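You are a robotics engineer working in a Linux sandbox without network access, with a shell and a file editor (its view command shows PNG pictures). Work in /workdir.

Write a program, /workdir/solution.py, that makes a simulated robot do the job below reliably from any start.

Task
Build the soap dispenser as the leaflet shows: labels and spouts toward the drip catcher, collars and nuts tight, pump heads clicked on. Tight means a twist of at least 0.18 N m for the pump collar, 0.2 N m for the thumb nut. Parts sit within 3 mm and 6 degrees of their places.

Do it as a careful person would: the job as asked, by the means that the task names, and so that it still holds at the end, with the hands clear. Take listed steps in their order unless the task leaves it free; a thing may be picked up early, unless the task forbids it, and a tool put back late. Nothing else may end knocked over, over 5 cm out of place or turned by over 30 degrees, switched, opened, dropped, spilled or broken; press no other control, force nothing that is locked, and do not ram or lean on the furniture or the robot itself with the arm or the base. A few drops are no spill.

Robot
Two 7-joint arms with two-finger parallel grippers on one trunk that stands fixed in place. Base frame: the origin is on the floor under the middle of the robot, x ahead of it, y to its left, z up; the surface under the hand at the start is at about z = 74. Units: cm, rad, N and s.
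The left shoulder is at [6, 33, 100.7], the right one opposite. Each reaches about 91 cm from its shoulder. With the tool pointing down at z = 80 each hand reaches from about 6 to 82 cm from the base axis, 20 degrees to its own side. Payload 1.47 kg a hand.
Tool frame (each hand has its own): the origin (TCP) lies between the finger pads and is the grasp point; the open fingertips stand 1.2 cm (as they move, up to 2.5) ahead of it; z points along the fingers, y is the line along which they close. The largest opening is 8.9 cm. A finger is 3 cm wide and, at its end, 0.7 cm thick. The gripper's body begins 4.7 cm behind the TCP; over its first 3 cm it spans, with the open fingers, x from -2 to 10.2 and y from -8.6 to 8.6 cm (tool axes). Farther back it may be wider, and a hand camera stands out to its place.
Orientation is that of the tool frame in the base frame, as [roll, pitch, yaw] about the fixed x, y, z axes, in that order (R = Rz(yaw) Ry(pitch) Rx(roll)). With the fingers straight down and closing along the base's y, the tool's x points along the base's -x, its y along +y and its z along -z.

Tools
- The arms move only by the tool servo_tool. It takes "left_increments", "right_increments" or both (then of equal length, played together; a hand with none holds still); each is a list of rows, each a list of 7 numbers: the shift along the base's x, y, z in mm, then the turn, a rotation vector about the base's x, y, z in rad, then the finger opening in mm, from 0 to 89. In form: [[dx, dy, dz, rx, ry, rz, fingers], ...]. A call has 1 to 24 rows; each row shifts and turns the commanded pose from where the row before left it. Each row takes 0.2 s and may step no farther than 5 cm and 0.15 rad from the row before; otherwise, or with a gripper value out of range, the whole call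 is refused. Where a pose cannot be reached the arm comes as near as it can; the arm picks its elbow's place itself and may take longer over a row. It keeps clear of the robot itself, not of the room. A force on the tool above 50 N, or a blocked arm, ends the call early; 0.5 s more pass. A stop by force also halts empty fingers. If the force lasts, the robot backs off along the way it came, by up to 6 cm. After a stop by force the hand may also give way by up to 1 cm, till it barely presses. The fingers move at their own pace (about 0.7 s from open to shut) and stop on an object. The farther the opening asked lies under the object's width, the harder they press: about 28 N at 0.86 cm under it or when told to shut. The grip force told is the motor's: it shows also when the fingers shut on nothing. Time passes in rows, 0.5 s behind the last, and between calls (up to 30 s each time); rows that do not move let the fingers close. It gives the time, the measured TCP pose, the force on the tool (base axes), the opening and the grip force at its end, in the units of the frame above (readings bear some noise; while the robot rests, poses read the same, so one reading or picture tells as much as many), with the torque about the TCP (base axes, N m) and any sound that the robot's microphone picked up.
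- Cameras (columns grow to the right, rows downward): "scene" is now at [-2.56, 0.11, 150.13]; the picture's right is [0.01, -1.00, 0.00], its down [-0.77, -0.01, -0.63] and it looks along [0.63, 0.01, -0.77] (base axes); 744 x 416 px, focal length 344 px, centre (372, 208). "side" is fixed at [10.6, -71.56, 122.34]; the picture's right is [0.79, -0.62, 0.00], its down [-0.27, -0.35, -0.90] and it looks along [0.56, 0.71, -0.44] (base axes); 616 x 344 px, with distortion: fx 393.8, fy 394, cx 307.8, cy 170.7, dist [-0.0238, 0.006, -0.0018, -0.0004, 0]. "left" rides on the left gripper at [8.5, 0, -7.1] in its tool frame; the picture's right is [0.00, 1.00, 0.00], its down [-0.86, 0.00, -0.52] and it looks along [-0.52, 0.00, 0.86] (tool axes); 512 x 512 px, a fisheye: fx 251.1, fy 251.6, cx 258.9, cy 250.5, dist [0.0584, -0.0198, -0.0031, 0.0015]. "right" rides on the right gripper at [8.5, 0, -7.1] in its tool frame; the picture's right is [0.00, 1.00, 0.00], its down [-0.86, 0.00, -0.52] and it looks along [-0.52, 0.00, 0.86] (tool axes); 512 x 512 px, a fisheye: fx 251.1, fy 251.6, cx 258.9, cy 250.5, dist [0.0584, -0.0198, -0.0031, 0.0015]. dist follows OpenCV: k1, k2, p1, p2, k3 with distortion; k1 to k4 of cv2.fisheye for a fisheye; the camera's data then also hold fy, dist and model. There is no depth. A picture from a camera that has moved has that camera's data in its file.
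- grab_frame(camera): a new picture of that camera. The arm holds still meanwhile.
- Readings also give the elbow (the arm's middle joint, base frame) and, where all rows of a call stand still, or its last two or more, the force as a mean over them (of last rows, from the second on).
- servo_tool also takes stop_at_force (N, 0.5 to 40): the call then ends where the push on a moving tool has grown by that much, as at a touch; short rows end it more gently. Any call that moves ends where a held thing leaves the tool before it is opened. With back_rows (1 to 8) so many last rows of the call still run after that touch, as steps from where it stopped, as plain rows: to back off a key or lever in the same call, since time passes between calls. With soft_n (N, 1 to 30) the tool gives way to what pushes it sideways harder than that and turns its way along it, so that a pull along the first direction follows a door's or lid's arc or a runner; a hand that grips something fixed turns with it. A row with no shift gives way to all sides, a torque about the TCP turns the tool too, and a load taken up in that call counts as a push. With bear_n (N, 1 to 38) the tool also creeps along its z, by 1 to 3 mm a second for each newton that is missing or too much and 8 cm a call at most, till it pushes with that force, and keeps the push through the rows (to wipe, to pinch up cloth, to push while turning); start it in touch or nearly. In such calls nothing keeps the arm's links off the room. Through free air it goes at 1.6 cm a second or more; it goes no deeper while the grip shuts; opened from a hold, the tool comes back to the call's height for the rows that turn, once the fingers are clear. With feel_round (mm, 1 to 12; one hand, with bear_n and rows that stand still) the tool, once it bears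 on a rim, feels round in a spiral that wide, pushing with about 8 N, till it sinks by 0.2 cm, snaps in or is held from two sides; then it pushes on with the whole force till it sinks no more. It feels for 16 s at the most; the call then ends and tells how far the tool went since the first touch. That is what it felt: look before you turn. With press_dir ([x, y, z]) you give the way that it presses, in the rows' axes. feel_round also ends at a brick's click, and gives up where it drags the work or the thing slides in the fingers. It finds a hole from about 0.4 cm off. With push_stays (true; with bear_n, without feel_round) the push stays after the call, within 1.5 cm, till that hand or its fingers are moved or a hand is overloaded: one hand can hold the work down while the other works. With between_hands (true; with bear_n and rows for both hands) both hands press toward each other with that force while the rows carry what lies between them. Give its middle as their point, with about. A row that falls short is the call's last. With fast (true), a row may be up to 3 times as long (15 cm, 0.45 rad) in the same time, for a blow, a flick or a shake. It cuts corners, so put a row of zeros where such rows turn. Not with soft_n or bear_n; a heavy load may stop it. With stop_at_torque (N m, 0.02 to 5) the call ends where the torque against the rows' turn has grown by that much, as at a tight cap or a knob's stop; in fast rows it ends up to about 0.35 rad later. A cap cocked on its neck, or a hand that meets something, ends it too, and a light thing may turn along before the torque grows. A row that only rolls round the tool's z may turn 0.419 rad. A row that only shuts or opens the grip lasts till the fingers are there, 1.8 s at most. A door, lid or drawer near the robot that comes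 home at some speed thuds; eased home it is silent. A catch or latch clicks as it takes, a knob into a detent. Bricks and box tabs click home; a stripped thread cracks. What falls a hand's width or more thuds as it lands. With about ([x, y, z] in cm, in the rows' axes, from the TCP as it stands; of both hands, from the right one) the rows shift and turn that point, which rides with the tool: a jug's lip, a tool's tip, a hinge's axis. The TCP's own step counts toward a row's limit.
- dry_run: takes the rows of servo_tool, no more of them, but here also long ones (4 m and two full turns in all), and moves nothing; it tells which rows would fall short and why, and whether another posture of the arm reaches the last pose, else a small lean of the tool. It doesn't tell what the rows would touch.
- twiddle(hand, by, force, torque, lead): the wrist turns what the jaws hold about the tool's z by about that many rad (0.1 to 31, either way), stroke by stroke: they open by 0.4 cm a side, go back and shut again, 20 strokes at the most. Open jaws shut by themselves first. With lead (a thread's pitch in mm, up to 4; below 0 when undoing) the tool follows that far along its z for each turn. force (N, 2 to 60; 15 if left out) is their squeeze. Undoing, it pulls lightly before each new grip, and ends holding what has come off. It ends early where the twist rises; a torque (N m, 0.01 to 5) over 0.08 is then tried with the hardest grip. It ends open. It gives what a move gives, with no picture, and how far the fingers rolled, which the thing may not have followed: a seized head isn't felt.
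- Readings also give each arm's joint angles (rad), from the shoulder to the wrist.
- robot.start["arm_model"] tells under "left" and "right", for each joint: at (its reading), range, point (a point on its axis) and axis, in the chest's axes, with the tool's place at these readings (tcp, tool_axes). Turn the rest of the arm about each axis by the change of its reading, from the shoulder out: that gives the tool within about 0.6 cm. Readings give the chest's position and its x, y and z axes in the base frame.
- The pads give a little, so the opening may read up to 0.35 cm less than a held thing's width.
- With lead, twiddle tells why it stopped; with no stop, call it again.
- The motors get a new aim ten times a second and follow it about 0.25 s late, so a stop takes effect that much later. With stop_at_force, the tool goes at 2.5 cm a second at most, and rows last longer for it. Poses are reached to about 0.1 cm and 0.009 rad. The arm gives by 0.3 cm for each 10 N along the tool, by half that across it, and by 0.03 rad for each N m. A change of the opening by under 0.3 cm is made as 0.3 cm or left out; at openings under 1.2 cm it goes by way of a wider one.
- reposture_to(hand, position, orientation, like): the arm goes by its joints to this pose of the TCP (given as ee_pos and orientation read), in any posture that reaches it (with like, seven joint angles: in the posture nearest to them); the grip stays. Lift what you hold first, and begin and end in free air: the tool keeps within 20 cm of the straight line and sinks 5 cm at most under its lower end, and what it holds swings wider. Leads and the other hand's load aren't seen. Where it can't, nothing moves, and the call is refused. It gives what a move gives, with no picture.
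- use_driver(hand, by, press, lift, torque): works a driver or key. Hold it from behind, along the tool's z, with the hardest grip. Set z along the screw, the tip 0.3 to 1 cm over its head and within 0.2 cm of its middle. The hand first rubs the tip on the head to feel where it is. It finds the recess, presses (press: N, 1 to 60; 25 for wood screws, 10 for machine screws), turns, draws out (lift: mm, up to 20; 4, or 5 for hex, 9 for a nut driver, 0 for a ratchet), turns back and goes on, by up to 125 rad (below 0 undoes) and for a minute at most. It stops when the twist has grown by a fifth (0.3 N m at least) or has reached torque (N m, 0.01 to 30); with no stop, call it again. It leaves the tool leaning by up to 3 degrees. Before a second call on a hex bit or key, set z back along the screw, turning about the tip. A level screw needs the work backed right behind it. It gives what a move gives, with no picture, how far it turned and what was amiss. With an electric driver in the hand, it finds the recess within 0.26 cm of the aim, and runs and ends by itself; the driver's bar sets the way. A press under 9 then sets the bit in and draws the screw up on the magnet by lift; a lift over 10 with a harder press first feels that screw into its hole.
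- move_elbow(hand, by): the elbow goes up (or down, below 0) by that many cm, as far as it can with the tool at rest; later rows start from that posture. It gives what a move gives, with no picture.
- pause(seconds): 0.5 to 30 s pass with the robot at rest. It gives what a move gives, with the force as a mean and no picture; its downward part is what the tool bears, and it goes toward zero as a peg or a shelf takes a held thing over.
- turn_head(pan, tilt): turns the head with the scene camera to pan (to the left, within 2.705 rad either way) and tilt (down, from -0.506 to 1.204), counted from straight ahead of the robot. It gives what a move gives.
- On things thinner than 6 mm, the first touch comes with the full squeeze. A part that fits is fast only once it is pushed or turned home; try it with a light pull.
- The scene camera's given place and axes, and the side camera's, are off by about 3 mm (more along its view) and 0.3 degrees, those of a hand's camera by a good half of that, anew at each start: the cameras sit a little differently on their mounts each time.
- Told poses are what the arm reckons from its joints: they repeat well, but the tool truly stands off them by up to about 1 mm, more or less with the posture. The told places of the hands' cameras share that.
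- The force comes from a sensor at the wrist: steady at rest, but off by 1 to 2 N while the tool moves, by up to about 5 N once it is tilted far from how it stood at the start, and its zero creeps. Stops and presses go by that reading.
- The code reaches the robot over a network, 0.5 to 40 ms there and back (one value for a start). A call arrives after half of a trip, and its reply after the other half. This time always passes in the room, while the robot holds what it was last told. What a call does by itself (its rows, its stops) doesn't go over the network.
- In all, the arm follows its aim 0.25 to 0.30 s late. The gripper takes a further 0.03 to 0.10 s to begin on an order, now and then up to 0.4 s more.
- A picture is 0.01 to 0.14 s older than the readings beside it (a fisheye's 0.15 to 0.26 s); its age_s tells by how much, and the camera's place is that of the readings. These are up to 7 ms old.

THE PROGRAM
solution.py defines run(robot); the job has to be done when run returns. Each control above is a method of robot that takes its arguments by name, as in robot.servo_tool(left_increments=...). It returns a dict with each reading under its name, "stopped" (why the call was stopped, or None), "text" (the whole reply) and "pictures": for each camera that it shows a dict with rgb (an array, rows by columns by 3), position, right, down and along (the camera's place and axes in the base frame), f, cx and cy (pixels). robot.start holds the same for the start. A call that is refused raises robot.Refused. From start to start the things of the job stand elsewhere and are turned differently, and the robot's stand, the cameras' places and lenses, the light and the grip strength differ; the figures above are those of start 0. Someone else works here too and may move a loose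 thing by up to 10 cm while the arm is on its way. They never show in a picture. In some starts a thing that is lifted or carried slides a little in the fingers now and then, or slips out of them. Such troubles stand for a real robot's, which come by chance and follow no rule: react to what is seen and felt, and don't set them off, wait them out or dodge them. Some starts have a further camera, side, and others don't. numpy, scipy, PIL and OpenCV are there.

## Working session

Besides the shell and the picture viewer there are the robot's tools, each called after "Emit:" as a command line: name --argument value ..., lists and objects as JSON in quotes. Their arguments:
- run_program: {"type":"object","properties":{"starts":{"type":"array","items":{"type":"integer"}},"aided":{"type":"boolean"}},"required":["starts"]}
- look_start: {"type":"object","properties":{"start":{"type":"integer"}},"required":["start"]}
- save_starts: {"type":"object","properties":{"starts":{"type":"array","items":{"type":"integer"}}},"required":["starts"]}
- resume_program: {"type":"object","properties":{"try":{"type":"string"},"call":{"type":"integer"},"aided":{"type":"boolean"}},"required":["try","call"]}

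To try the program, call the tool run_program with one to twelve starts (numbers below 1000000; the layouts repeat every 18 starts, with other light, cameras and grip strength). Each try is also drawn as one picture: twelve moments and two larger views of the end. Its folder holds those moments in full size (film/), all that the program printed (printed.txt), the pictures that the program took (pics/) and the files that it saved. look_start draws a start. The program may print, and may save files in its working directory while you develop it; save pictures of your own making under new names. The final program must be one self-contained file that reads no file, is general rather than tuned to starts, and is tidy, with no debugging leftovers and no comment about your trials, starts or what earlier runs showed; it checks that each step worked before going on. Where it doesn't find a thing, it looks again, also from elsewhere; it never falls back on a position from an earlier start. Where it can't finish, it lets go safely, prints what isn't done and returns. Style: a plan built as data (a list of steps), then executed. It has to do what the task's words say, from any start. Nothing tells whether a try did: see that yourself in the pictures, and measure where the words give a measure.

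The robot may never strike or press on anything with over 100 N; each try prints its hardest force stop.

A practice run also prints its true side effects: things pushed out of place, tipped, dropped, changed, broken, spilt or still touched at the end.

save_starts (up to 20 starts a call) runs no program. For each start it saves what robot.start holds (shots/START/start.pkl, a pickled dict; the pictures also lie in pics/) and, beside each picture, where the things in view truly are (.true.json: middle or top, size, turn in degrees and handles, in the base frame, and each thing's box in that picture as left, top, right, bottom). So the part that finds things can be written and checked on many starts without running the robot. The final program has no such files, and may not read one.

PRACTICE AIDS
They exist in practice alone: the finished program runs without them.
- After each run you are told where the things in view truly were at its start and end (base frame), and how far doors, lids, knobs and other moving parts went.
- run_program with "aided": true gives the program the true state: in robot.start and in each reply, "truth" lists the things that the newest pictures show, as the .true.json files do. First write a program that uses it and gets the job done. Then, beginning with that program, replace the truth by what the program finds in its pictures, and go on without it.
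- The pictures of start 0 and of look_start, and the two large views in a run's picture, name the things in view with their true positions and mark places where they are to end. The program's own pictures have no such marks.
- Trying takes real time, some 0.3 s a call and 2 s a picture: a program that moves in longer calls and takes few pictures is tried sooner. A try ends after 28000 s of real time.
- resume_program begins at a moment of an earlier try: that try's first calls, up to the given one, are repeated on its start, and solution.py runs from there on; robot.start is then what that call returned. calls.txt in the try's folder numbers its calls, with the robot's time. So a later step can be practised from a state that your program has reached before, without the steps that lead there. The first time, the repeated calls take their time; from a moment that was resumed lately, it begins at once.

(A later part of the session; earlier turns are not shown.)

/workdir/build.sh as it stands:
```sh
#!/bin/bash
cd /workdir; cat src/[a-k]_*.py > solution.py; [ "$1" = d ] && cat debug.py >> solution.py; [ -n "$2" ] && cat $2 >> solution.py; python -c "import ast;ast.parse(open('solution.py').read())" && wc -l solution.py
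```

Emit:
run_program --starts '[12,0,7,15]' --aided true

```text
start 12: the program ran to its end; ended at 151 s after 52 calls; force stops 0; side effects: none; picture: runs/034_start12/film.png
truly, at the start (base frame, cm): shampoo bottle middle [77.1, 40.9, 79.5], turned -136.0 degrees; pump tube middle [80.0, -27.3, 81.3], turned 55.0 degrees; conditioner bottle middle [75.2, 28.8, 79.5], turned 118.0 degrees; pump tube middle [76.8, -31.8, 81.3], turned 55.0 degrees; body wash bottle middle [78.7, -2.6, 79.5], turned -99.0 degrees; pump tube middle [73.6, -36.3, 81.3], turned 55.0 degrees; lock bar middle [63.4, 38.8, 74.4], turned 98.0 degrees; drip catcher middle [50.1, 1.7, 74.8], turned 101.0 degrees; pump collar middle [54.8, -18.5, 75.2], turned 89.0 degrees; pump head middle [45.8, -18.4, 75.4], turned -91.0 degrees; pump collar middle [54.7, -24.9, 75.2], turned 89.0 degrees; pump head middle [45.7, -24.8, 75.4], turned -91.0 degrees; pump collar middle [54.7, -31.3, 75.2], turned 89.0 degrees; pump head middle [45.7, -31.2, 75.4], turned -91.0 degrees; thumb nut middle [53.6, -37.0, 75.1], turned 89.0 degrees; thumb nut middle [45.6, -36.9, 75.1], turned 89.0 degrees
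truly, at the end (base frame, cm): shampoo bottle middle [77.1, 40.9, 79.5], turned -136.0 degrees; pump tube middle [80.0, -27.3, 81.3], turned 55.0 degrees; conditioner bottle middle [75.2, 28.8, 79.5], turned 118.0 degrees; pump tube middle [76.8, -31.8, 81.3], turned 55.0 degrees; body wash bottle middle [78.7, -2.6, 79.5], turned -99.0 degrees; pump tube middle [73.6, -36.3, 81.3], turned 55.0 degrees; lock bar middle [70.1, 0.0, 85.0], turned 90.0 degrees; drip catcher middle [50.1, 1.7, 74.8], turned 101.0 degrees; pump collar middle [54.8, -18.5, 75.2], turned 89.0 degrees; pump head middle [45.8, -18.4, 75.4], turned -91.0 degrees; pump collar middle [54.7, -24.9, 75.2], turned 89.0 degrees; pump head middle [45.7, -24.8, 75.4], turned -91.0 degrees; pump collar middle [54.7, -31.3, 75.2], turned 89.0 degrees; pump head middle [45.7, -31.2, 75.4], turned -91.0 degrees; thumb nut middle [53.6, -37.0, 75.1], turned 89.0 degrees; thumb nut middle [45.6, -36.9, 75.1], turned 89.0 degrees
tip 3 lever 2.6
151 the lock bar The dispenser is built.
cpu 36

start 0: the program ran to its end; ended at 152 s after 52 calls; force stops 0; side effects: none; picture: runs/034_start0/film.png
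truly, at the start (base frame, cm): shampoo bottle middle [80.2, 10.4, 79.5], turned 24.0 degrees; pump tube middle [76.1, -29.1, 81.3], turned 56.0 degrees; conditioner bottle middle [71.3, 22.7, 79.5], turned 49.0 degrees; pump tube middle [73.0, -33.7, 81.3], turned 56.0 degrees; body wash bottle middle [47.8, -1.3, 79.5], turned 4.0 degrees; pump tube middle [69.9, -38.2, 81.3], turned 56.0 degrees; lock bar middle [59.1, 32.4, 74.4], turned -90.0 degrees; drip catcher middle [43.5, 22.2, 74.8], turned -63.0 degrees; pump collar middle [58.3, -21.5, 75.2], turned 92.0 degrees; pump head middle [49.3, -21.9, 75.4], turned -88.0 degrees; pump collar middle [58.6, -27.9, 75.2], turned 92.0 degrees; pump head middle [49.6, -28.3, 75.4], turned -88.0 degrees; pump collar middle [58.8, -34.3, 75.2], turned 92.0 degrees; pump head middle [49.8, -34.7, 75.4], turned -88.0 degrees; thumb nut middle [58.0, -40.0, 75.1], turned 92.0 degrees; thumb nut middle [50.0, -40.4, 75.1], turned 92.0 degrees
truly, at the end (base frame, cm): shampoo bottle middle [80.2, 10.4, 79.5], turned 24.0 degrees; pump tube middle [76.1, -29.1, 81.3], turned 56.0 degrees; conditioner bottle middle [71.3, 22.7, 79.5], turned 49.0 degrees; pump tube middle [73.0, -33.7, 81.3], turned 56.0 degrees; body wash bottle middle [47.8, -1.3, 79.5], turned 4.0 degrees; pump tube middle [69.9, -38.2, 81.3], turned 56.0 degrees; lock bar middle [70.0, 0.1, 85.0], turned -90.0 degrees; drip catcher middle [43.5, 22.2, 74.8], turned -63.0 degrees; pump collar middle [58.3, -21.5, 75.2], turned 92.0 degrees; pump head middle [49.3, -21.9, 75.4], turned -88.0 degrees; pump collar middle [58.6, -27.9, 75.2], turned 92.0 degrees; pump head middle [49.6, -28.3, 75.4], turned -88.0 degrees; pump collar middle [58.8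, -34.3, 75.2], turned 92.0 degrees; pump head middle [49.8, -34.7, 75.4], turned -88.0 degrees; thumb nut middle [58.0, -40.0, 75.1], turned 92.0 degrees; thumb nut middle [50.0, -40.4, 75.1], turned 92.0 degrees
tip -11 lever 3.0
151 the lock bar The dispenser is built.
cpu 36

start 7: the program ran to its end; ended at 151 s after 52 calls; force stops 0; side effects: none; picture: runs/034_start7/film.png
truly, at the start (base frame, cm): shampoo bottle middle [75.3, 30.8, 79.5], turned 83.0 degrees; pump tube middle [81.4, -18.0, 81.3], turned 86.0 degrees; conditioner bottle middle [72.2, 18.2, 79.5], turned -28.0 degrees; pump tube middle [81.0, -23.5, 81.3], turned 86.0 degrees; body wash bottle middle [47.1, 7.8, 79.5], turned -71.0 degrees; pump tube middle [80.7, -29.0, 81.3], turned 86.0 degrees; lock bar middle [64.0, 26.1, 74.4], turned -88.0 degrees; drip catcher middle [39.8, 24.1, 74.8], turned 8.0 degrees; pump collar middle [61.2, -29.7, 75.2], turned 94.0 degrees; pump head middle [52.2, -30.3, 75.4], turned -86.0 degrees; pump collar middle [61.6, -36.1, 75.2], turned 94.0 degrees; pump head middle [52.7, -36.7, 75.4], turned -86.0 degrees; pump collar middle [62.1, -42.5, 75.2], turned 94.0 degrees; pump head middle [53.1, -43.1, 75.4], turned -86.0 degrees; thumb nut middle [61.4, -48.2, 75.1], turned 94.0 degrees; thumb nut middle [53.5, -48.8, 75.1], turned 94.0 degrees
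truly, at the end (base frame, cm): shampoo bottle middle [75.3, 30.8, 79.5], turned 83.0 degrees; pump tube middle [81.4, -18.0, 81.3], turned 86.0 degrees; conditioner bottle middle [72.2, 18.2, 79.5], turned -28.0 degrees; pump tube middle [81.0, -23.5, 81.3], turned 86.0 degrees; body wash bottle middle [47.1, 7.8, 79.5], turned -71.0 degrees; pump tube middle [80.7, -29.0, 81.3], turned 86.0 degrees; lock bar middle [70.1, -5.0, 85.0], turned -90.0 degrees; drip catcher middle [39.8, 24.1, 74.8], turned 8.0 degrees; pump collar middle [61.2, -29.7, 75.2], turned 94.0 degrees; pump head middle [52.2, -30.3, 75.4], turned -86.0 degrees; pump collar middle [61.6, -36.1, 75.2], turned 94.0 degrees; pump head middle [52.7, -36.7, 75.4], turned -86.0 degrees; pump collar middle [62.1, -42.5, 75.2], turned 94.0 degrees; pump head middle [53.1, -43.1, 75.4], turned -86.0 degrees; thumb nut middle [61.4, -48.2, 75.1], turned 94.0 degrees; thumb nut middle [53.5, -48.8, 75.1], turned 94.0 degrees
tip -14 lever 9.5
150 the lock bar The dispenser is built.
cpu 36

start 15: the program ran to its end; ended at 157 s after 53 calls; force stops 0; side effects: none; picture: runs/034_start15/film.png
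truly, at the start (base frame, cm): shampoo bottle middle [78.2, 12.0, 79.5], turned 31.0 degrees; pump tube middle [73.6, -25.2, 81.3], turned 89.0 degrees; conditioner bottle middle [78.1, -6.1, 79.5], turned 124.0 degrees; pump tube middle [73.4, -30.6, 81.3], turned 89.0 degrees; body wash bottle middle [73.1, 23.3, 79.5], turned -126.0 degrees; pump tube middle [73.3, -36.1, 81.3], turned 89.0 degrees; lock bar middle [47.9, 20.9, 74.4], turned -103.0 degrees; drip catcher middle [74.6, 41.0, 74.8], turned 138.0 degrees; pump collar middle [60.7, -21.3, 75.2], turned 98.0 degrees; pump head middle [51.8, -22.6, 75.4], turned -82.0 degrees; pump collar middle [61.6, -27.6, 75.2], turned 98.0 degrees; pump head middle [52.7, -28.9, 75.4], turned -82.0 degrees; pump collar middle [62.6, -34.0, 75.2], turned 98.0 degrees; pump head middle [53.7, -35.3, 75.4], turned -82.0 degrees; thumb nut middle [62.4, -39.7, 75.1], turned 98.0 degrees; thumb nut middle [54.5, -40.9, 75.1], turned 98.0 degrees
truly, at the end (base frame, cm): shampoo bottle middle [78.2, 12.0, 79.5], turned 31.0 degrees; pump tube middle [73.6, -25.2, 81.3], turned 89.0 degrees; conditioner bottle middle [78.1, -6.1, 79.5], turned 124.0 degrees; pump tube middle [73.4, -30.6, 81.3], turned 89.0 degrees; body wash bottle middle [73.1, 23.3, 79.5], turned -126.0 degrees; pump tube middle [73.3, -36.1, 81.3], turned 89.0 degrees; lock bar middle [65.1, 0.0, 85.0], turned -90.0 degrees; drip catcher middle [74.6, 41.0, 74.8], turned 138.0 degrees; pump collar middle [60.7, -21.3, 75.2], turned 98.0 degrees; pump head middle [51.8, -22.6, 75.4], turned -82.0 degrees; pump collar middle [61.6, -27.6, 75.2], turned 98.0 degrees; pump head middle [52.7, -28.9, 75.4], turned -82.0 degrees; pump collar middle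 [62.6, -34.0, 75.2], turned 98.0 degrees; pump head middle [53.7, -35.3, 75.4], turned -82.0 degrees; thumb nut middle [62.4, -39.7, 75.1], turned 98.0 degrees; thumb nut middle [54.5, -40.9, 75.1], turned 98.0 degrees
tip -5 lever -0.1
156 the lock bar The dispenser is built.
cpu 37
```

```bash
cd /workdir && ./build.sh d && rm -rf src_035 && cp -r src src_035 && (OMP_NUM_THREADS=1 OPENBLAS_NUM_THREADS=1 nohup nice python rmock.py 144 576 > rmock.txt 2>&1 &)
```

```text
2255 solution.py
```

Emit:
run_program --starts '[112,113,114,115,116,117,118,119,120,121,122,123]' --aided true

```text
start 112: the program ran to its end; ended at 1368 s after 394 calls; force stops 0; side effects: none; picture: runs/035_start112/film.png
truly, at the start (base frame, cm): shampoo bottle middle [89.5, 16.1, 79.5], turned 51.0 degrees; pump tube middle [74.4, -32.5, 81.3], turned 84.0 degrees; conditioner bottle middle [29.8, 17.1, 79.5], turned 78.0 degrees; pump tube middle [73.8, -37.9, 81.3], turned 84.0 degrees; body wash bottle middle [75.1, -15.7, 79.5], turned 21.0 degrees; pump tube middle [73.2, -43.4, 81.3], turned 84.0 degrees; lock bar middle [50.5, 40.8, 74.4], turned 59.0 degrees; drip catcher middle [36.9, 1.9, 74.8], turned 107.0 degrees; pump collar middle [61.0, -33.1, 75.2], turned 74.0 degrees; pump head middle [52.3, -30.7, 75.4], turned -106.0 degrees; pump collar middle [59.3, -39.3, 75.2], turned 74.0 degrees; pump head middle [50.6, -36.9, 75.4], turned -106.0 degrees; pump collar middle [57.5, -45.5, 75.2], turned 74.0 degrees; pump head middle [48.9, -43.1, 75.4], turned -106.0 degrees; thumb nut middle [55.1, -50.7, 75.1], turned 74.0 degrees; thumb nut middle [47.4, -48.5, 75.1], turned 74.0 degrees
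truly, at the end (base frame, cm): shampoo bottle middle [65.0, 2.0, 80.7], turned -89.0 degrees; pump tube middle [65.0, -5.0, 83.4], turned 117.0 degrees; conditioner bottle middle [65.0, -5.0, 80.7], turned -89.0 degrees; pump tube middle [65.0, 2.0, 83.4], turned 114.0 degrees; body wash bottle middle [65.0, -12.0, 80.7], turned -90.0 degrees; pump tube middle [65.0, -12.0, 83.4], turned 99.0 degrees; lock bar middle [64.9, -5.0, 85.0], turned -90.0 degrees; drip catcher middle [58.9, -5.0, 76.0], turned 89.0 degrees; pump collar middle [65.0, -12.0, 85.9], turned 107.0 degrees; pump head middle [63.0, -12.0, 90.0], turned -90.0 degrees; pump collar middle [65.0, 2.0, 85.9], turned 104.0 degrees; pump head middle [63.0, 2.0, 90.0], turned -90.0 degrees; pump collar middle [65.0, -5.0, 85.9], turned 81.0 degrees; pump head middle [63.0, -5.0, 90.1], turned -91.0 degrees; thumb nut middle [65.0, -17.5, 86.1], turned 51.0 degrees; thumb nut middle [65.0, 7.5, 86.1], turned 27.0 degrees
315 the body wash bottle see that the drip catcher is still seated
1367 the spout of the body  The dispenser is built.
cpu 56

start 113: the program ran to its end; ended at 1375 s after 394 calls; force stops 0; side effects: none; picture: runs/035_start113/film.png
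truly, at the start (base frame, cm): shampoo bottle middle [77.0, 22.2, 79.5], turned -131.0 degrees; pump tube middle [76.0, -8.5, 81.3], turned 78.0 degrees; conditioner bottle middle [85.2, 34.7, 79.5], turned 160.0 degrees; pump tube middle [74.8, -13.9, 81.3], turned 78.0 degrees; body wash bottle middle [35.7, 43.8, 79.5], turned -150.0 degrees; pump tube middle [73.7, -19.3, 81.3], turned 78.0 degrees; lock bar middle [62.7, 42.1, 74.4], turned -107.0 degrees; drip catcher middle [47.2, 28.6, 74.8], turned 106.0 degrees; pump collar middle [57.4, -14.1, 75.2], turned 93.0 degrees; pump head middle [48.4, -14.5, 75.4], turned -87.0 degrees; pump collar middle [57.7, -20.4, 75.2], turned 93.0 degrees; pump head middle [48.7, -20.9, 75.4], turned -87.0 degrees; pump collar middle [58.0, -26.8, 75.2], turned 93.0 degrees; pump head middle [49.1, -27.3, 75.4], turned -87.0 degrees; thumb nut middle [57.3, -32.6, 75.1], turned 93.0 degrees; thumb nut middle [49.4, -33.0, 75.1], turned 93.0 degrees
truly, at the end (base frame, cm): shampoo bottle middle [65.0, 17.0, 80.7], turned -90.0 degrees; pump tube middle [65.0, 10.1, 83.4], turned 91.0 degrees; conditioner bottle middle [65.0, 10.0, 80.7], turned -90.0 degrees; pump tube middle [64.9, 3.1, 83.4], turned 95.0 degrees; body wash bottle middle [65.0, 3.0, 80.7], turned -89.0 degrees; pump tube middle [65.1, 17.0, 83.4], turned 109.0 degrees; lock bar middle [65.0, 10.1, 85.0], turned -90.0 degrees; drip catcher middle [58.9, 10.0, 76.0], turned 90.0 degrees; pump collar middle [65.0, 17.0, 85.9], turned 119.0 degrees; pump head middle [63.0, 10.1, 90.0], turned -90.0 degrees; pump collar middle [65.0, 3.0, 85.9], turned 107.0 degrees; pump head middle [63.1, 16.9, 90.0], turned -89.0 degrees; pump collar middle [65.0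, 10.0, 85.9], turned 106.0 degrees; pump head middle [63.0, 3.1, 90.0], turned -91.0 degrees; thumb nut middle [64.9, -2.5, 86.1], turned 32.0 degrees; thumb nut middle [65.0, 22.5, 86.1], turned 23.0 degrees
293 the body wash bottle see that the drip catcher is still seated
1374 the spout of the body  The dispenser is built.
cpu 57

start 114: the program ran to its end; ended at 1375 s after 411 calls; force stops 0; side effects: none; picture: runs/035_start114/film.png
truly, at the start (base frame, cm): shampoo bottle middle [90.5, 11.2, 79.5], turned 33.0 degrees; pump tube middle [75.2, -32.3, 81.3], turned 67.0 degrees; conditioner bottle middle [72.2, 19.8, 79.5], turned 126.0 degrees; pump tube middle [73.1, -37.4, 81.3], turned 67.0 degrees; body wash bottle middle [49.0, 23.9, 79.5], turned -44.0 degrees; pump tube middle [71.0, -42.5, 81.3], turned 67.0 degrees; lock bar middle [49.1, -5.1, 74.4], turned -87.0 degrees; drip catcher middle [36.4, 0.4, 74.8], turned -68.0 degrees; pump collar middle [50.3, -33.7, 75.2], turned 119.0 degrees; pump head middle [42.4, -38.0, 75.4], turned -61.0 degrees; pump collar middle [53.4, -39.3, 75.2], turned 119.0 degrees; pump head middle [45.5, -43.6, 75.4], turned -61.0 degrees; pump collar middle [56.5, -44.8, 75.2], turned 119.0 degrees; pump head middle [48.7, -49.2, 75.4], turned -61.0 degrees; thumb nut middle [58.4, -50.3, 75.1], turned 119.0 degrees; thumb nut middle [51.4, -54.2, 75.1], turned 119.0 degrees
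truly, at the end (base frame, cm): shampoo bottle middle [65.0, -3.0, 80.7], turned -89.0 degrees; pump tube middle [65.0, -2.9, 83.4], turned 82.0 degrees; conditioner bottle middle [65.0, -10.0, 80.7], turned -89.0 degrees; pump tube middle [64.9, -16.9, 83.4], turned 85.0 degrees; body wash bottle middle [65.0, -17.0, 80.7], turned -89.0 degrees; pump tube middle [65.0, -9.9, 83.4], turned 100.0 degrees; lock bar middle [64.9, -10.0, 85.0], turned -90.0 degrees; drip catcher middle [58.9, -10.1, 76.0], turned -90.0 degrees; pump collar middle [65.0, -17.0, 85.9], turned 108.0 degrees; pump head middle [62.9, -16.9, 90.0], turned -90.0 degrees; pump collar middle [65.0, -3.0, 85.9], turned 117.0 degrees; pump head middle [63.0, -2.9, 90.0], turned -89.0 degrees; pump collar middle [65.0, -10.0, 85.9], turned 117.0 degrees; pump head middle [63.1, -10.0, 90.1], turned -89.0 degrees; thumb nut middle [65.0, -22.5, 86.1], turned -163.0 degrees; thumb nut middle [65.0, 2.5, 86.1], turned -165.0 degrees
199 the shampoo bottle - the label of the shampoo wasn't to be seen
361 the body wash bottle see that the drip catcher is still seated
1374 the spout of the body  The dispenser is built.
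cpu 57

start 115: the program ran to its end; ended at 1261 s after 542 calls; force stops 0; side effects: dp bar on the floor; picture: runs/035_start115/film.png
truly, at the start (base frame, cm): shampoo bottle middle [75.3, 30.8, 79.5], turned 83.0 degrees; pump tube middle [81.4, -18.0, 81.3], turned 86.0 degrees; conditioner bottle middle [72.2, 18.2, 79.5], turned -28.0 degrees; pump tube middle [81.0, -23.5, 81.3], turned 86.0 degrees; body wash bottle middle [47.1, 7.8, 79.5], turned -71.0 degrees; pump tube middle [80.7, -29.0, 81.3], turned 86.0 degrees; lock bar middle [64.0, 26.1, 74.4], turned -88.0 degrees; drip catcher middle [39.8, 24.1, 74.8], turned 8.0 degrees; pump collar middle [61.2, -29.7, 75.2], turned 94.0 degrees; pump head middle [52.2, -30.3, 75.4], turned -86.0 degrees; pump collar middle [61.6, -36.1, 75.2], turned 94.0 degrees; pump head middle [52.7, -36.7, 75.4], turned -86.0 degrees; pump collar middle [62.1, -42.5, 75.2], turned 94.0 degrees; pump head middle [53.1, -43.1, 75.4], turned -86.0 degrees; thumb nut middle [61.4, -48.2, 75.1], turned 94.0 degrees; thumb nut middle [53.5, -48.8, 75.1], turned 94.0 degrees
truly, at the end (base frame, cm): shampoo bottle middle [70.0, 2.0, 80.7], turned -89.0 degrees; pump tube middle [70.0, -12.0, 83.4], turned 87.0 degrees; conditioner bottle middle [70.0, -5.0, 80.7], turned -89.0 degrees; pump tube middle [70.0, -4.9, 83.4], turned 100.0 degrees; body wash bottle middle [70.0, -12.0, 80.7], turned -89.0 degrees; pump tube middle [70.0, 2.0, 83.4], turned 101.0 degrees; lock bar middle [45.2, 69.6, 0.4], turned -152.0 degrees; drip catcher middle [63.9, -5.0, 76.0], turned -90.0 degrees; pump collar middle [70.0, -12.0, 85.9], turned 45.0 degrees; pump head middle [52.2, -30.3, 75.4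], turned -86.0 degrees; pump collar middle [70.0, 2.0, 85.9], turned 108.0 degrees; pump head middle [52.7, -36.7, 75.4], turned -86.0 degrees; pump collar middle [70.0, -5.0, 85.9], turned 124.0 degrees; pump head middle [53.1, -43.1, 75.4], turned -86.0 degrees; thumb nut middle [61.4, -48.2, 75.1], turned 94.0 degrees; thumb nut middle [53.5, -48.8, 75.1], turned 94.0 degrees
286 the body wash bottle see that the drip catcher is still seated
863 the lock bar - the lock bar doesn't go down to its seat
891 the lock bar - the lock bar didn't stay where it was put
982 the lock bar - the lock bar doesn't go down to its seat
1231 the lock bar Stopped: the lock bar doesn't go down to its seat
1249 the lock bar   while clearing: the lock bar doesn't go down to its seat
1260 the lock bar Not done: put the lock bar in place; put the right thumb nut
cpu 63

start 116: the program ran to its end; ended at 1574 s after 490 calls; force stops 0; side effects: none; picture: runs/035_start116/film.png
truly, at the start (base frame, cm): shampoo bottle middle [74.4, 40.3, 79.5], turned 143.0 degrees; pump tube middle [76.7, -12.0, 81.3], turned 78.0 degrees; conditioner bottle middle [75.4, 15.9, 79.5], turned 29.0 degrees; pump tube middle [75.5, -17.4, 81.3], turned 78.0 degrees; body wash bottle middle [76.7, 4.5, 79.5], turned 80.0 degrees; pump tube middle [74.4, -22.8, 81.3], turned 78.0 degrees; lock bar middle [60.0, 50.9, 74.4], turned -103.0 degrees; drip catcher middle [41.1, 9.8, 74.8], turned -97.0 degrees; pump collar middle [62.0, -11.8, 75.2], turned 87.0 degrees; pump head middle [53.0, -11.3, 75.4], turned -93.0 degrees; pump collar middle [61.6, -18.2, 75.2], turned 87.0 degrees; pump head middle [52.6, -17.7, 75.4], turned -93.0 degrees; pump collar middle [61.3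, -24.6, 75.2], turned 87.0 degrees; pump head middle [52.3, -24.1, 75.4], turned -93.0 degrees; thumb nut middle [59.9, -30.2, 75.1], turned 87.0 degrees; thumb nut middle [51.9, -29.8, 75.1], turned 87.0 degrees
truly, at the end (base frame, cm): shampoo bottle middle [65.0, 17.1, 80.7], turned -90.0 degrees; pump tube middle [65.0, 3.1, 83.4], turned 85.0 degrees; conditioner bottle middle [65.0, 10.1, 80.7], turned -89.0 degrees; pump tube middle [65.0, 10.1, 83.4], turned 94.0 degrees; body wash bottle middle [65.0, 3.1, 80.7], turned -90.0 degrees; pump tube middle [65.0, 17.1, 83.4], turned 107.0 degrees; lock bar middle [65.1, 10.2, 85.0], turned 90.0 degrees; drip catcher middle [58.9, 10.2, 76.0], turned -90.0 degrees; pump collar middle [65.0, 3.1, 85.9], turned 101.0 degrees; pump head middle [63.0, 3.1, 90.0], turned -90.0 degrees; pump collar middle [65.0, 17.1, 85.9], turned 76.0 degrees; pump head middle [63.0, 17.1, 90.0], turned -90.0 degrees; pump collar middle [65.0, 10.1, 85.9], turned 105.0 degrees; pump head middle [63.0, 10.1, 90.0], turned -90.0 degrees; thumb nut middle [65.0, 22.6, 86.1], turned 30.0 degrees; thumb nut middle [65.0, -2.4, 86.1], turned 44.0 degrees
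267 the shampoo bottle - the shampoo doesn't go down to its seat
456 the body wash bottle see that the drip catcher is still seated
958 the lock bar - it slipped out of the fingers
1573 the spout of the body  The dispenser is built.
cpu 64

start 117: the program ran to its end; ended at 1348 s after 382 calls; force stops 0; side effects: none; picture: runs/035_start117/film.png
truly, at the start (base frame, cm): shampoo bottle middle [74.2, 23.0, 79.5], turned -11.0 degrees; pump tube middle [74.3, -19.5, 81.3], turned 83.0 degrees; conditioner bottle middle [79.4, 37.1, 79.5], turned 43.0 degrees; pump tube middle [73.6, -25.0, 81.3], turned 83.0 degrees; body wash bottle middle [52.5, 40.6, 79.5], turned 2.0 degrees; pump tube middle [72.9, -30.5, 81.3], turned 83.0 degrees; lock bar middle [61.7, 35.8, 74.4], turned -92.0 degrees; drip catcher middle [43.9, 11.4, 74.8], turned -166.0 degrees; pump collar middle [62.6, -24.8, 75.2], turned 86.0 degrees; pump head middle [53.6, -24.1, 75.4], turned -94.0 degrees; pump collar middle [62.1, -31.2, 75.2], turned 86.0 degrees; pump head middle [53.1, -30.5, 75.4], turned -94.0 degrees; pump collar middle [61.6, -37.6, 75.2], turned 86.0 degrees; pump head middle [52.6, -36.9, 75.4], turned -94.0 degrees; thumb nut middle [60.2, -43.2, 75.1], turned 86.0 degrees; thumb nut middle [52.2, -42.6, 75.1], turned 86.0 degrees
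truly, at the end (base frame, cm): shampoo bottle middle [70.0, 7.1, 80.7], turned -89.0 degrees; pump tube middle [69.9, -6.9, 83.4], turned 99.0 degrees; conditioner bottle middle [70.0, 0.1, 80.7], turned -90.0 degrees; pump tube middle [70.0, 0.1, 83.4], turned 104.0 degrees; body wash bottle middle [70.0, -6.9, 80.7], turned -89.0 degrees; pump tube middle [70.0, 7.1, 83.4], turned 115.0 degrees; lock bar middle [70.0, 0.1, 85.0], turned -90.0 degrees; drip catcher middle [63.9, 0.0, 76.0], turned -90.0 degrees; pump collar middle [70.0, -6.9, 85.9], turned 102.0 degrees; pump head middle [67.9, -6.9, 90.0], turned -89.0 degrees; pump collar middle [70.0, 7.1, 85.9], turned 99.0 degrees; pump head middle [68.0, 7.1, 90.0], turned -91.0 degrees; pump collar middle [70.0, 0.1, 85.9], turned 113.0 degrees; pump head middle [68.0, 0.2, 90.1], turned -91.0 degrees; thumb nut middle [70.0, -12.4, 86.1], turned 41.0 degrees; thumb nut middle [70.0, 12.6, 86.1], turned 21.0 degrees
280 the body wash bottle see that the drip catcher is still seated
1347 the spout of the body  The dispenser is built.
cpu 53

start 118: the program ran to its end; ended at 1518 s after 479 calls; force stops 0; side effects: none; picture: runs/035_start118/film.png
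truly, at the start (base frame, cm): shampoo bottle middle [83.8, 47.2, 79.5], turned 139.0 degrees; pump tube middle [75.1, -19.0, 81.3], turned 76.0 degrees; conditioner bottle middle [38.5, 24.7, 79.5], turned 170.0 degrees; pump tube middle [73.8, -24.4, 81.3], turned 76.0 degrees; body wash bottle middle [78.8, 36.5, 79.5], turned -134.0 degrees; pump tube middle [72.5, -29.7, 81.3], turned 76.0 degrees; lock bar middle [64.5, 39.6, 74.4], turned -94.0 degrees; drip catcher middle [51.9, 38.6, 74.8], turned -89.0 degrees; pump collar middle [54.6, -17.2, 75.2], turned 107.0 degrees; pump head middle [46.0, -19.9, 75.4], turned -73.0 degrees; pump collar middle [56.5, -23.3, 75.2], turned 107.0 degrees; pump head middle [47.9, -26.0, 75.4], turned -73.0 degrees; pump collar middle [58.4, -29.4, 75.2], turned 107.0 degrees; pump head middle [49.8, -32.1, 75.4], turned -73.0 degrees; thumb nut middle [59.2, -35.2, 75.1], turned 107.0 degrees; thumb nut middle [51.5, -37.6, 75.1], turned 107.0 degrees
truly, at the end (base frame, cm): shampoo bottle middle [65.0, 12.1, 80.7], turned -89.0 degrees; pump tube middle [65.1, -2.0, 83.4], turned 87.0 degrees; conditioner bottle middle [65.0, 5.1, 80.7], turned -89.0 degrees; pump tube middle [65.1, 5.1, 83.4], turned 91.0 degrees; body wash bottle middle [65.0, -1.9, 80.7], turned -89.0 degrees; pump tube middle [65.0, 12.1, 83.4], turned 123.0 degrees; lock bar middle [65.1, 5.1, 85.0], turned -90.0 degrees; drip catcher middle [58.9, 5.1, 76.0], turned -90.0 degrees; pump collar middle [65.0, -1.9, 85.9], turned 110.0 degrees; pump head middle [63.1, -1.9, 90.0], turned -90.0 degrees; pump collar middle [65.0, 12.1, 85.9], turned 125.0 degrees; pump head middle [63.1, 5.1, 90.0], turned -91.0 degrees; pump collar middle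 [65.0, 5.1, 85.9], turned 126.0 degrees; pump head middle [63.0, 12.2, 90.0], turned -93.0 degrees; thumb nut middle [65.0, -7.4, 86.1], turned 46.0 degrees; thumb nut middle [65.0, 17.6, 86.1], turned 27.0 degrees
310 the conditioner bottle - the conditioner doesn't go down to its seat
314 the conditioner bottle - it slipped out of the fingers
385 the body wash bottle - it slipped out of the fingers
448 the body wash bottle see that the drip catcher is still seated
1517 the spout of the body  The dispenser is built.
cpu 61

start 119: the program ran to its end; ended at 1399 s after 406 calls; force stops 0; side effects: none; picture: runs/035_start119/film.png
truly, at the start (base frame, cm): shampoo bottle middle [76.3, 24.3, 79.5], turned -144.0 degrees; pump tube middle [73.9, -17.2, 81.3], turned 105.0 degrees; conditioner bottle middle [83.8, 37.6, 79.5], turned 60.0 degrees; pump tube middle [75.3, -22.5, 81.3], turned 105.0 degrees; body wash bottle middle [48.4, 8.5, 79.5], turned 154.0 degrees; pump tube middle [76.7, -27.8, 81.3], turned 105.0 degrees; lock bar middle [64.6, 57.5, 74.4], turned 173.0 degrees; drip catcher middle [53.3, 40.6, 74.8], turned 40.0 degrees; pump collar middle [60.6, -16.4, 75.2], turned 99.0 degrees; pump head middle [51.7, -17.8, 75.4], turned -81.0 degrees; pump collar middle [61.6, -22.7, 75.2], turned 99.0 degrees; pump head middle [52.8, -24.1, 75.4], turned -81.0 degrees; pump collar middle [62.7, -29.0, 75.2], turned 99.0 degrees; pump head middle [53.8, -30.5, 75.4], turned -81.0 degrees; thumb nut middle [62.6, -34.8, 75.1], turned 99.0 degrees; thumb nut middle [54.7, -36.1, 75.1], turned 99.0 degrees
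truly, at the end (base frame, cm): shampoo bottle middle [65.0, 17.0, 80.7], turned -90.0 degrees; pump tube middle [65.0, 17.0, 83.4], turned 133.0 degrees; conditioner bottle middle [65.0, 10.1, 80.7], turned -90.0 degrees; pump tube middle [65.0, 10.1, 83.4], turned 120.0 degrees; body wash bottle middle [65.0, 3.1, 80.7], turned -90.0 degrees; pump tube middle [64.9, 3.1, 83.4], turned 120.0 degrees; lock bar middle [65.1, 10.0, 85.0], turned 90.0 degrees; drip catcher middle [58.9, 10.0, 76.0], turned -90.0 degrees; pump collar middle [65.0, 3.1, 85.9], turned 121.0 degrees; pump head middle [62.9, 3.1, 90.0], turned -90.0 degrees; pump collar middle [65.0, 17.0, 85.9], turned 116.0 degrees; pump head middle [63.0, 17.0, 90.0], turned -90.0 degrees; pump collar middle [65.0, 10.1, 85.9], turned 112.0 degrees; pump head middle [63.0, 10.1, 90.0], turned -90.0 degrees; thumb nut middle [65.0, -2.5, 86.1], turned 41.0 degrees; thumb nut middle [65.0, 22.5, 86.1], turned 31.0 degrees
330 the body wash bottle see that the drip catcher is still seated
1398 the spout of the body  The dispenser is built.
cpu 58

start 120: the program ran to its end; ended at 1367 s after 395 calls; force stops 0; side effects: none; picture: runs/035_start120/film.png
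truly, at the start (base frame, cm): shampoo bottle middle [77.1, 40.9, 79.5], turned -136.0 degrees; pump tube middle [80.0, -27.3, 81.3], turned 55.0 degrees; conditioner bottle middle [75.2, 28.8, 79.5], turned 118.0 degrees; pump tube middle [76.8, -31.8, 81.3], turned 55.0 degrees; body wash bottle middle [78.7, -2.6, 79.5], turned -99.0 degrees; pump tube middle [73.6, -36.3, 81.3], turned 55.0 degrees; lock bar middle [63.4, 38.8, 74.4], turned 98.0 degrees; drip catcher middle [50.1, 1.7, 74.8], turned 101.0 degrees; pump collar middle [54.8, -18.5, 75.2], turned 89.0 degrees; pump head middle [45.8, -18.4, 75.4], turned -91.0 degrees; pump collar middle [54.7, -24.9, 75.2], turned 89.0 degrees; pump head middle [45.7, -24.8, 75.4], turned -91.0 degrees; pump collar middle [54.7, -31.3, 75.2], turned 89.0 degrees; pump head middle [45.7, -31.2, 75.4], turned -91.0 degrees; thumb nut middle [53.6, -37.0, 75.1], turned 89.0 degrees; thumb nut middle [45.6, -36.9, 75.1], turned 89.0 degrees
truly, at the end (base frame, cm): shampoo bottle middle [70.0, 7.0, 80.7], turned -90.0 degrees; pump tube middle [70.0, 0.1, 83.4], turned 68.0 degrees; conditioner bottle middle [70.0, 0.1, 80.7], turned -89.0 degrees; pump tube middle [70.0, -7.0, 83.4], turned 85.0 degrees; body wash bottle middle [70.0, -7.0, 80.7], turned -89.0 degrees; pump tube middle [70.0, 7.1, 83.4], turned 85.0 degrees; lock bar middle [70.0, 0.0, 85.0], turned 90.0 degrees; drip catcher middle [63.9, 0.0, 76.0], turned 90.0 degrees; pump collar middle [70.0, 7.0, 85.9], turned 125.0 degrees; pump head middle [68.0, 7.0, 90.0], turned -90.0 degrees; pump collar middle [70.0, 0.1, 85.9], turned 82.0 degrees; pump head middle [68.0, 0.1, 90.0], turned -91.0 degrees; pump collar middle [70.0, -7.0, 85.9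], turned 88.0 degrees; pump head middle [68.0, -6.9, 90.0], turned -91.0 degrees; thumb nut middle [70.0, -12.4, 86.1], turned 44.0 degrees; thumb nut middle [70.0, 12.6, 86.1], turned 22.0 degrees
301 the body wash bottle see that the drip catcher is still seated
1367 the spout of the body  The dispenser is built.
cpu 59

start 121: the program ran to its end; ended at 1310 s after 372 calls; force stops 0; side effects: none; picture: runs/035_start121/film.png
truly, at the start (base frame, cm): shampoo bottle middle [46.4, 35.7, 79.5], turned 32.0 degrees; pump tube middle [78.3, -13.7, 81.3], turned 86.0 degrees; conditioner bottle middle [77.4, 36.3, 79.5], turned -85.0 degrees; pump tube middle [77.9, -19.2, 81.3], turned 86.0 degrees; body wash bottle middle [72.4, 26.2, 79.5], turned -100.0 degrees; pump tube middle [77.6, -24.7, 81.3], turned 86.0 degrees; lock bar middle [63.6, 36.2, 74.4], turned -92.0 degrees; drip catcher middle [44.8, 23.3, 74.8], turned -180.0 degrees; pump collar middle [63.0, -23.0, 75.2], turned 80.0 degrees; pump head middle [54.1, -21.5, 75.4], turned -100.0 degrees; pump collar middle [61.9, -29.3, 75.2], turned 80.0 degrees; pump head middle [53.0, -27.8, 75.4], turned -100.0 degrees; pump collar middle [60.8, -35.7, 75.2], turned 80.0 degrees; pump head middle [51.9, -34.1, 75.4], turned -100.0 degrees; thumb nut middle [58.9, -41.1, 75.1], turned 80.0 degrees; thumb nut middle [51.0, -39.7, 75.1], turned 80.0 degrees
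truly, at the end (base frame, cm): shampoo bottle middle [65.0, 12.1, 80.7], turned -89.0 degrees; pump tube middle [65.0, 12.1, 83.4], turned 117.0 degrees; conditioner bottle middle [65.0, 5.0, 80.7], turned -90.0 degrees; pump tube middle [65.0, -2.0, 83.4], turned 101.0 degrees; body wash bottle middle [65.0, -2.0, 80.7], turned -90.0 degrees; pump tube middle [65.0, 5.1, 83.4], turned 102.0 degrees; lock bar middle [65.0, 5.0, 85.0], turned -90.0 degrees; drip catcher middle [58.9, 5.0, 76.0], turned 90.0 degrees; pump collar middle [65.0, -2.0, 85.9], turned 106.0 degrees; pump head middle [63.0, -2.0, 90.0], turned -90.0 degrees; pump collar middle [65.0, 5.0, 85.9], turned 95.0 degrees; pump head middle [63.0, 12.1, 90.1], turned -91.0 degrees; pump collar middle [65.0, 12.1, 85.9], turned 110.0 degrees; pump head middle [63.0, 5.1, 90.0], turned -91.0 degrees; thumb nut middle [65.0, -7.4, 86.1], turned 30.0 degrees; thumb nut middle [65.0, 17.6, 86.1], turned 18.0 degrees
264 the body wash bottle see that the drip catcher is still seated
1309 the spout of the body  The dispenser is built.
cpu 55

start 122: the program ran to its end; ended at 1444 s after 439 calls; force stops 0; side effects: none; picture: runs/035_start122/film.png
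truly, at the start (base frame, cm): shampoo bottle middle [84.9, 27.6, 79.5], turned 107.0 degrees; pump tube middle [70.9, -28.8, 81.3], turned 73.0 degrees; conditioner bottle middle [82.3, 36.1, 79.5], turned 97.0 degrees; pump tube middle [69.3, -34.1, 81.3], turned 73.0 degrees; body wash bottle middle [47.9, -7.5, 79.5], turned 73.0 degrees; pump tube middle [67.8, -39.3, 81.3], turned 73.0 degrees; lock bar middle [43.8, 37.8, 74.4], turned 18.0 degrees; drip catcher middle [36.0, 21.2, 74.8], turned 179.0 degrees; pump collar middle [52.6, -22.7, 75.2], turned 105.0 degrees; pump head middle [43.9, -25.0, 75.4], turned -75.0 degrees; pump collar middle [54.3, -28.8, 75.2], turned 105.0 degrees; pump head middle [45.6, -31.2, 75.4], turned -75.0 degrees; pump collar middle [55.9, -35.0, 75.2], turned 105.0 degrees; pump head middle [47.2, -37.4, 75.4], turned -75.0 degrees; thumb nut middle [56.4, -40.8, 75.1], turned 105.0 degrees; thumb nut middle [48.7, -42.9, 75.1], turned 105.0 degrees
truly, at the end (base frame, cm): shampoo bottle middle [65.0, 7.1, 80.7], turned -90.0 degrees; pump tube middle [65.0, -7.0, 83.4], turned 89.0 degrees; conditioner bottle middle [65.0, 0.0, 80.7], turned -89.0 degrees; pump tube middle [65.0, 0.1, 83.4], turned 105.0 degrees; body wash bottle middle [65.0, -7.0, 80.7], turned -90.0 degrees; pump tube middle [65.1, 7.1, 83.4], turned 104.0 degrees; lock bar middle [65.1, 0.0, 85.0], turned -90.0 degrees; drip catcher middle [59.0, 0.1, 76.0], turned 90.0 degrees; pump collar middle [65.0, -7.0, 85.9], turned 118.0 degrees; pump head middle [63.0, -7.0, 90.0], turned -90.0 degrees; pump collar middle [65.0, 7.1, 85.9], turned 125.0 degrees; pump head middle [63.0, 7.1, 90.0], turned -90.0 degrees; pump collar middle [65.0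, 0.0, 85.9], turned 104.0 degrees; pump head middle [63.0, 0.0, 90.0], turned -90.0 degrees; thumb nut middle [65.0, -12.5, 86.1], turned 47.0 degrees; thumb nut middle [65.0, 12.5, 86.1], turned 28.0 degrees
397 the body wash bottle see that the drip catcher is still seated
1444 the spout of the body  The dispenser is built.
cpu 63

start 123: the program ran to its end; ended at 1354 s after 384 calls; force stops 0; side effects: none; picture: runs/035_start123/film.png
truly, at the start (base frame, cm): shampoo bottle middle [78.2, 12.0, 79.5], turned 31.0 degrees; pump tube middle [73.6, -25.2, 81.3], turned 89.0 degrees; conditioner bottle middle [78.1, -6.1, 79.5], turned 124.0 degrees; pump tube middle [73.4, -30.6, 81.3], turned 89.0 degrees; body wash bottle middle [73.1, 23.3, 79.5], turned -126.0 degrees; pump tube middle [73.3, -36.1, 81.3], turned 89.0 degrees; lock bar middle [47.9, 20.9, 74.4], turned -103.0 degrees; drip catcher middle [74.6, 41.0, 74.8], turned 138.0 degrees; pump collar middle [60.7, -21.3, 75.2], turned 98.0 degrees; pump head middle [51.8, -22.6, 75.4], turned -82.0 degrees; pump collar middle [61.6, -27.6, 75.2], turned 98.0 degrees; pump head middle [52.7, -28.9, 75.4], turned -82.0 degrees; pump collar middle [62.6, -34.0, 75.2], turned 98.0 degrees; pump head middle [53.7, -35.3, 75.4], turned -82.0 degrees; thumb nut middle [62.4, -39.7, 75.1], turned 98.0 degrees; thumb nut middle [54.5, -40.9, 75.1], turned 98.0 degrees
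truly, at the end (base frame, cm): shampoo bottle middle [65.0, 7.0, 80.7], turned -90.0 degrees; pump tube middle [65.0, -6.9, 83.4], turned 104.0 degrees; conditioner bottle middle [64.9, 0.1, 80.7], turned -90.0 degrees; pump tube middle [65.0, 0.1, 83.4], turned 103.0 degrees; body wash bottle middle [65.0, -6.9, 80.7], turned -89.0 degrees; pump tube middle [65.0, 7.1, 83.4], turned 118.0 degrees; lock bar middle [64.9, 0.1, 85.0], turned -90.0 degrees; drip catcher middle [58.8, 0.0, 76.0], turned 90.0 degrees; pump collar middle [65.0, -6.9, 85.9], turned 98.0 degrees; pump head middle [63.0, -6.9, 90.0], turned -90.0 degrees; pump collar middle [65.0, 7.0, 85.9], turned 127.0 degrees; pump head middle [63.1, 7.1, 90.0], turned -91.0 degrees; pump collar middle [64.9, 0.1, 85.9], turned 96.0 degrees; pump head middle [63.0, 0.1, 90.0], turned -90.0 degrees; thumb nut middle [65.0, -12.5, 86.1], turned 30.0 degrees; thumb nut middle [65.0, 12.5, 86.1], turned 40.0 degrees
306 the body wash bottle see that the drip catcher is still seated
1354 the spout of the body  The dispenser is built.
cpu 57
```

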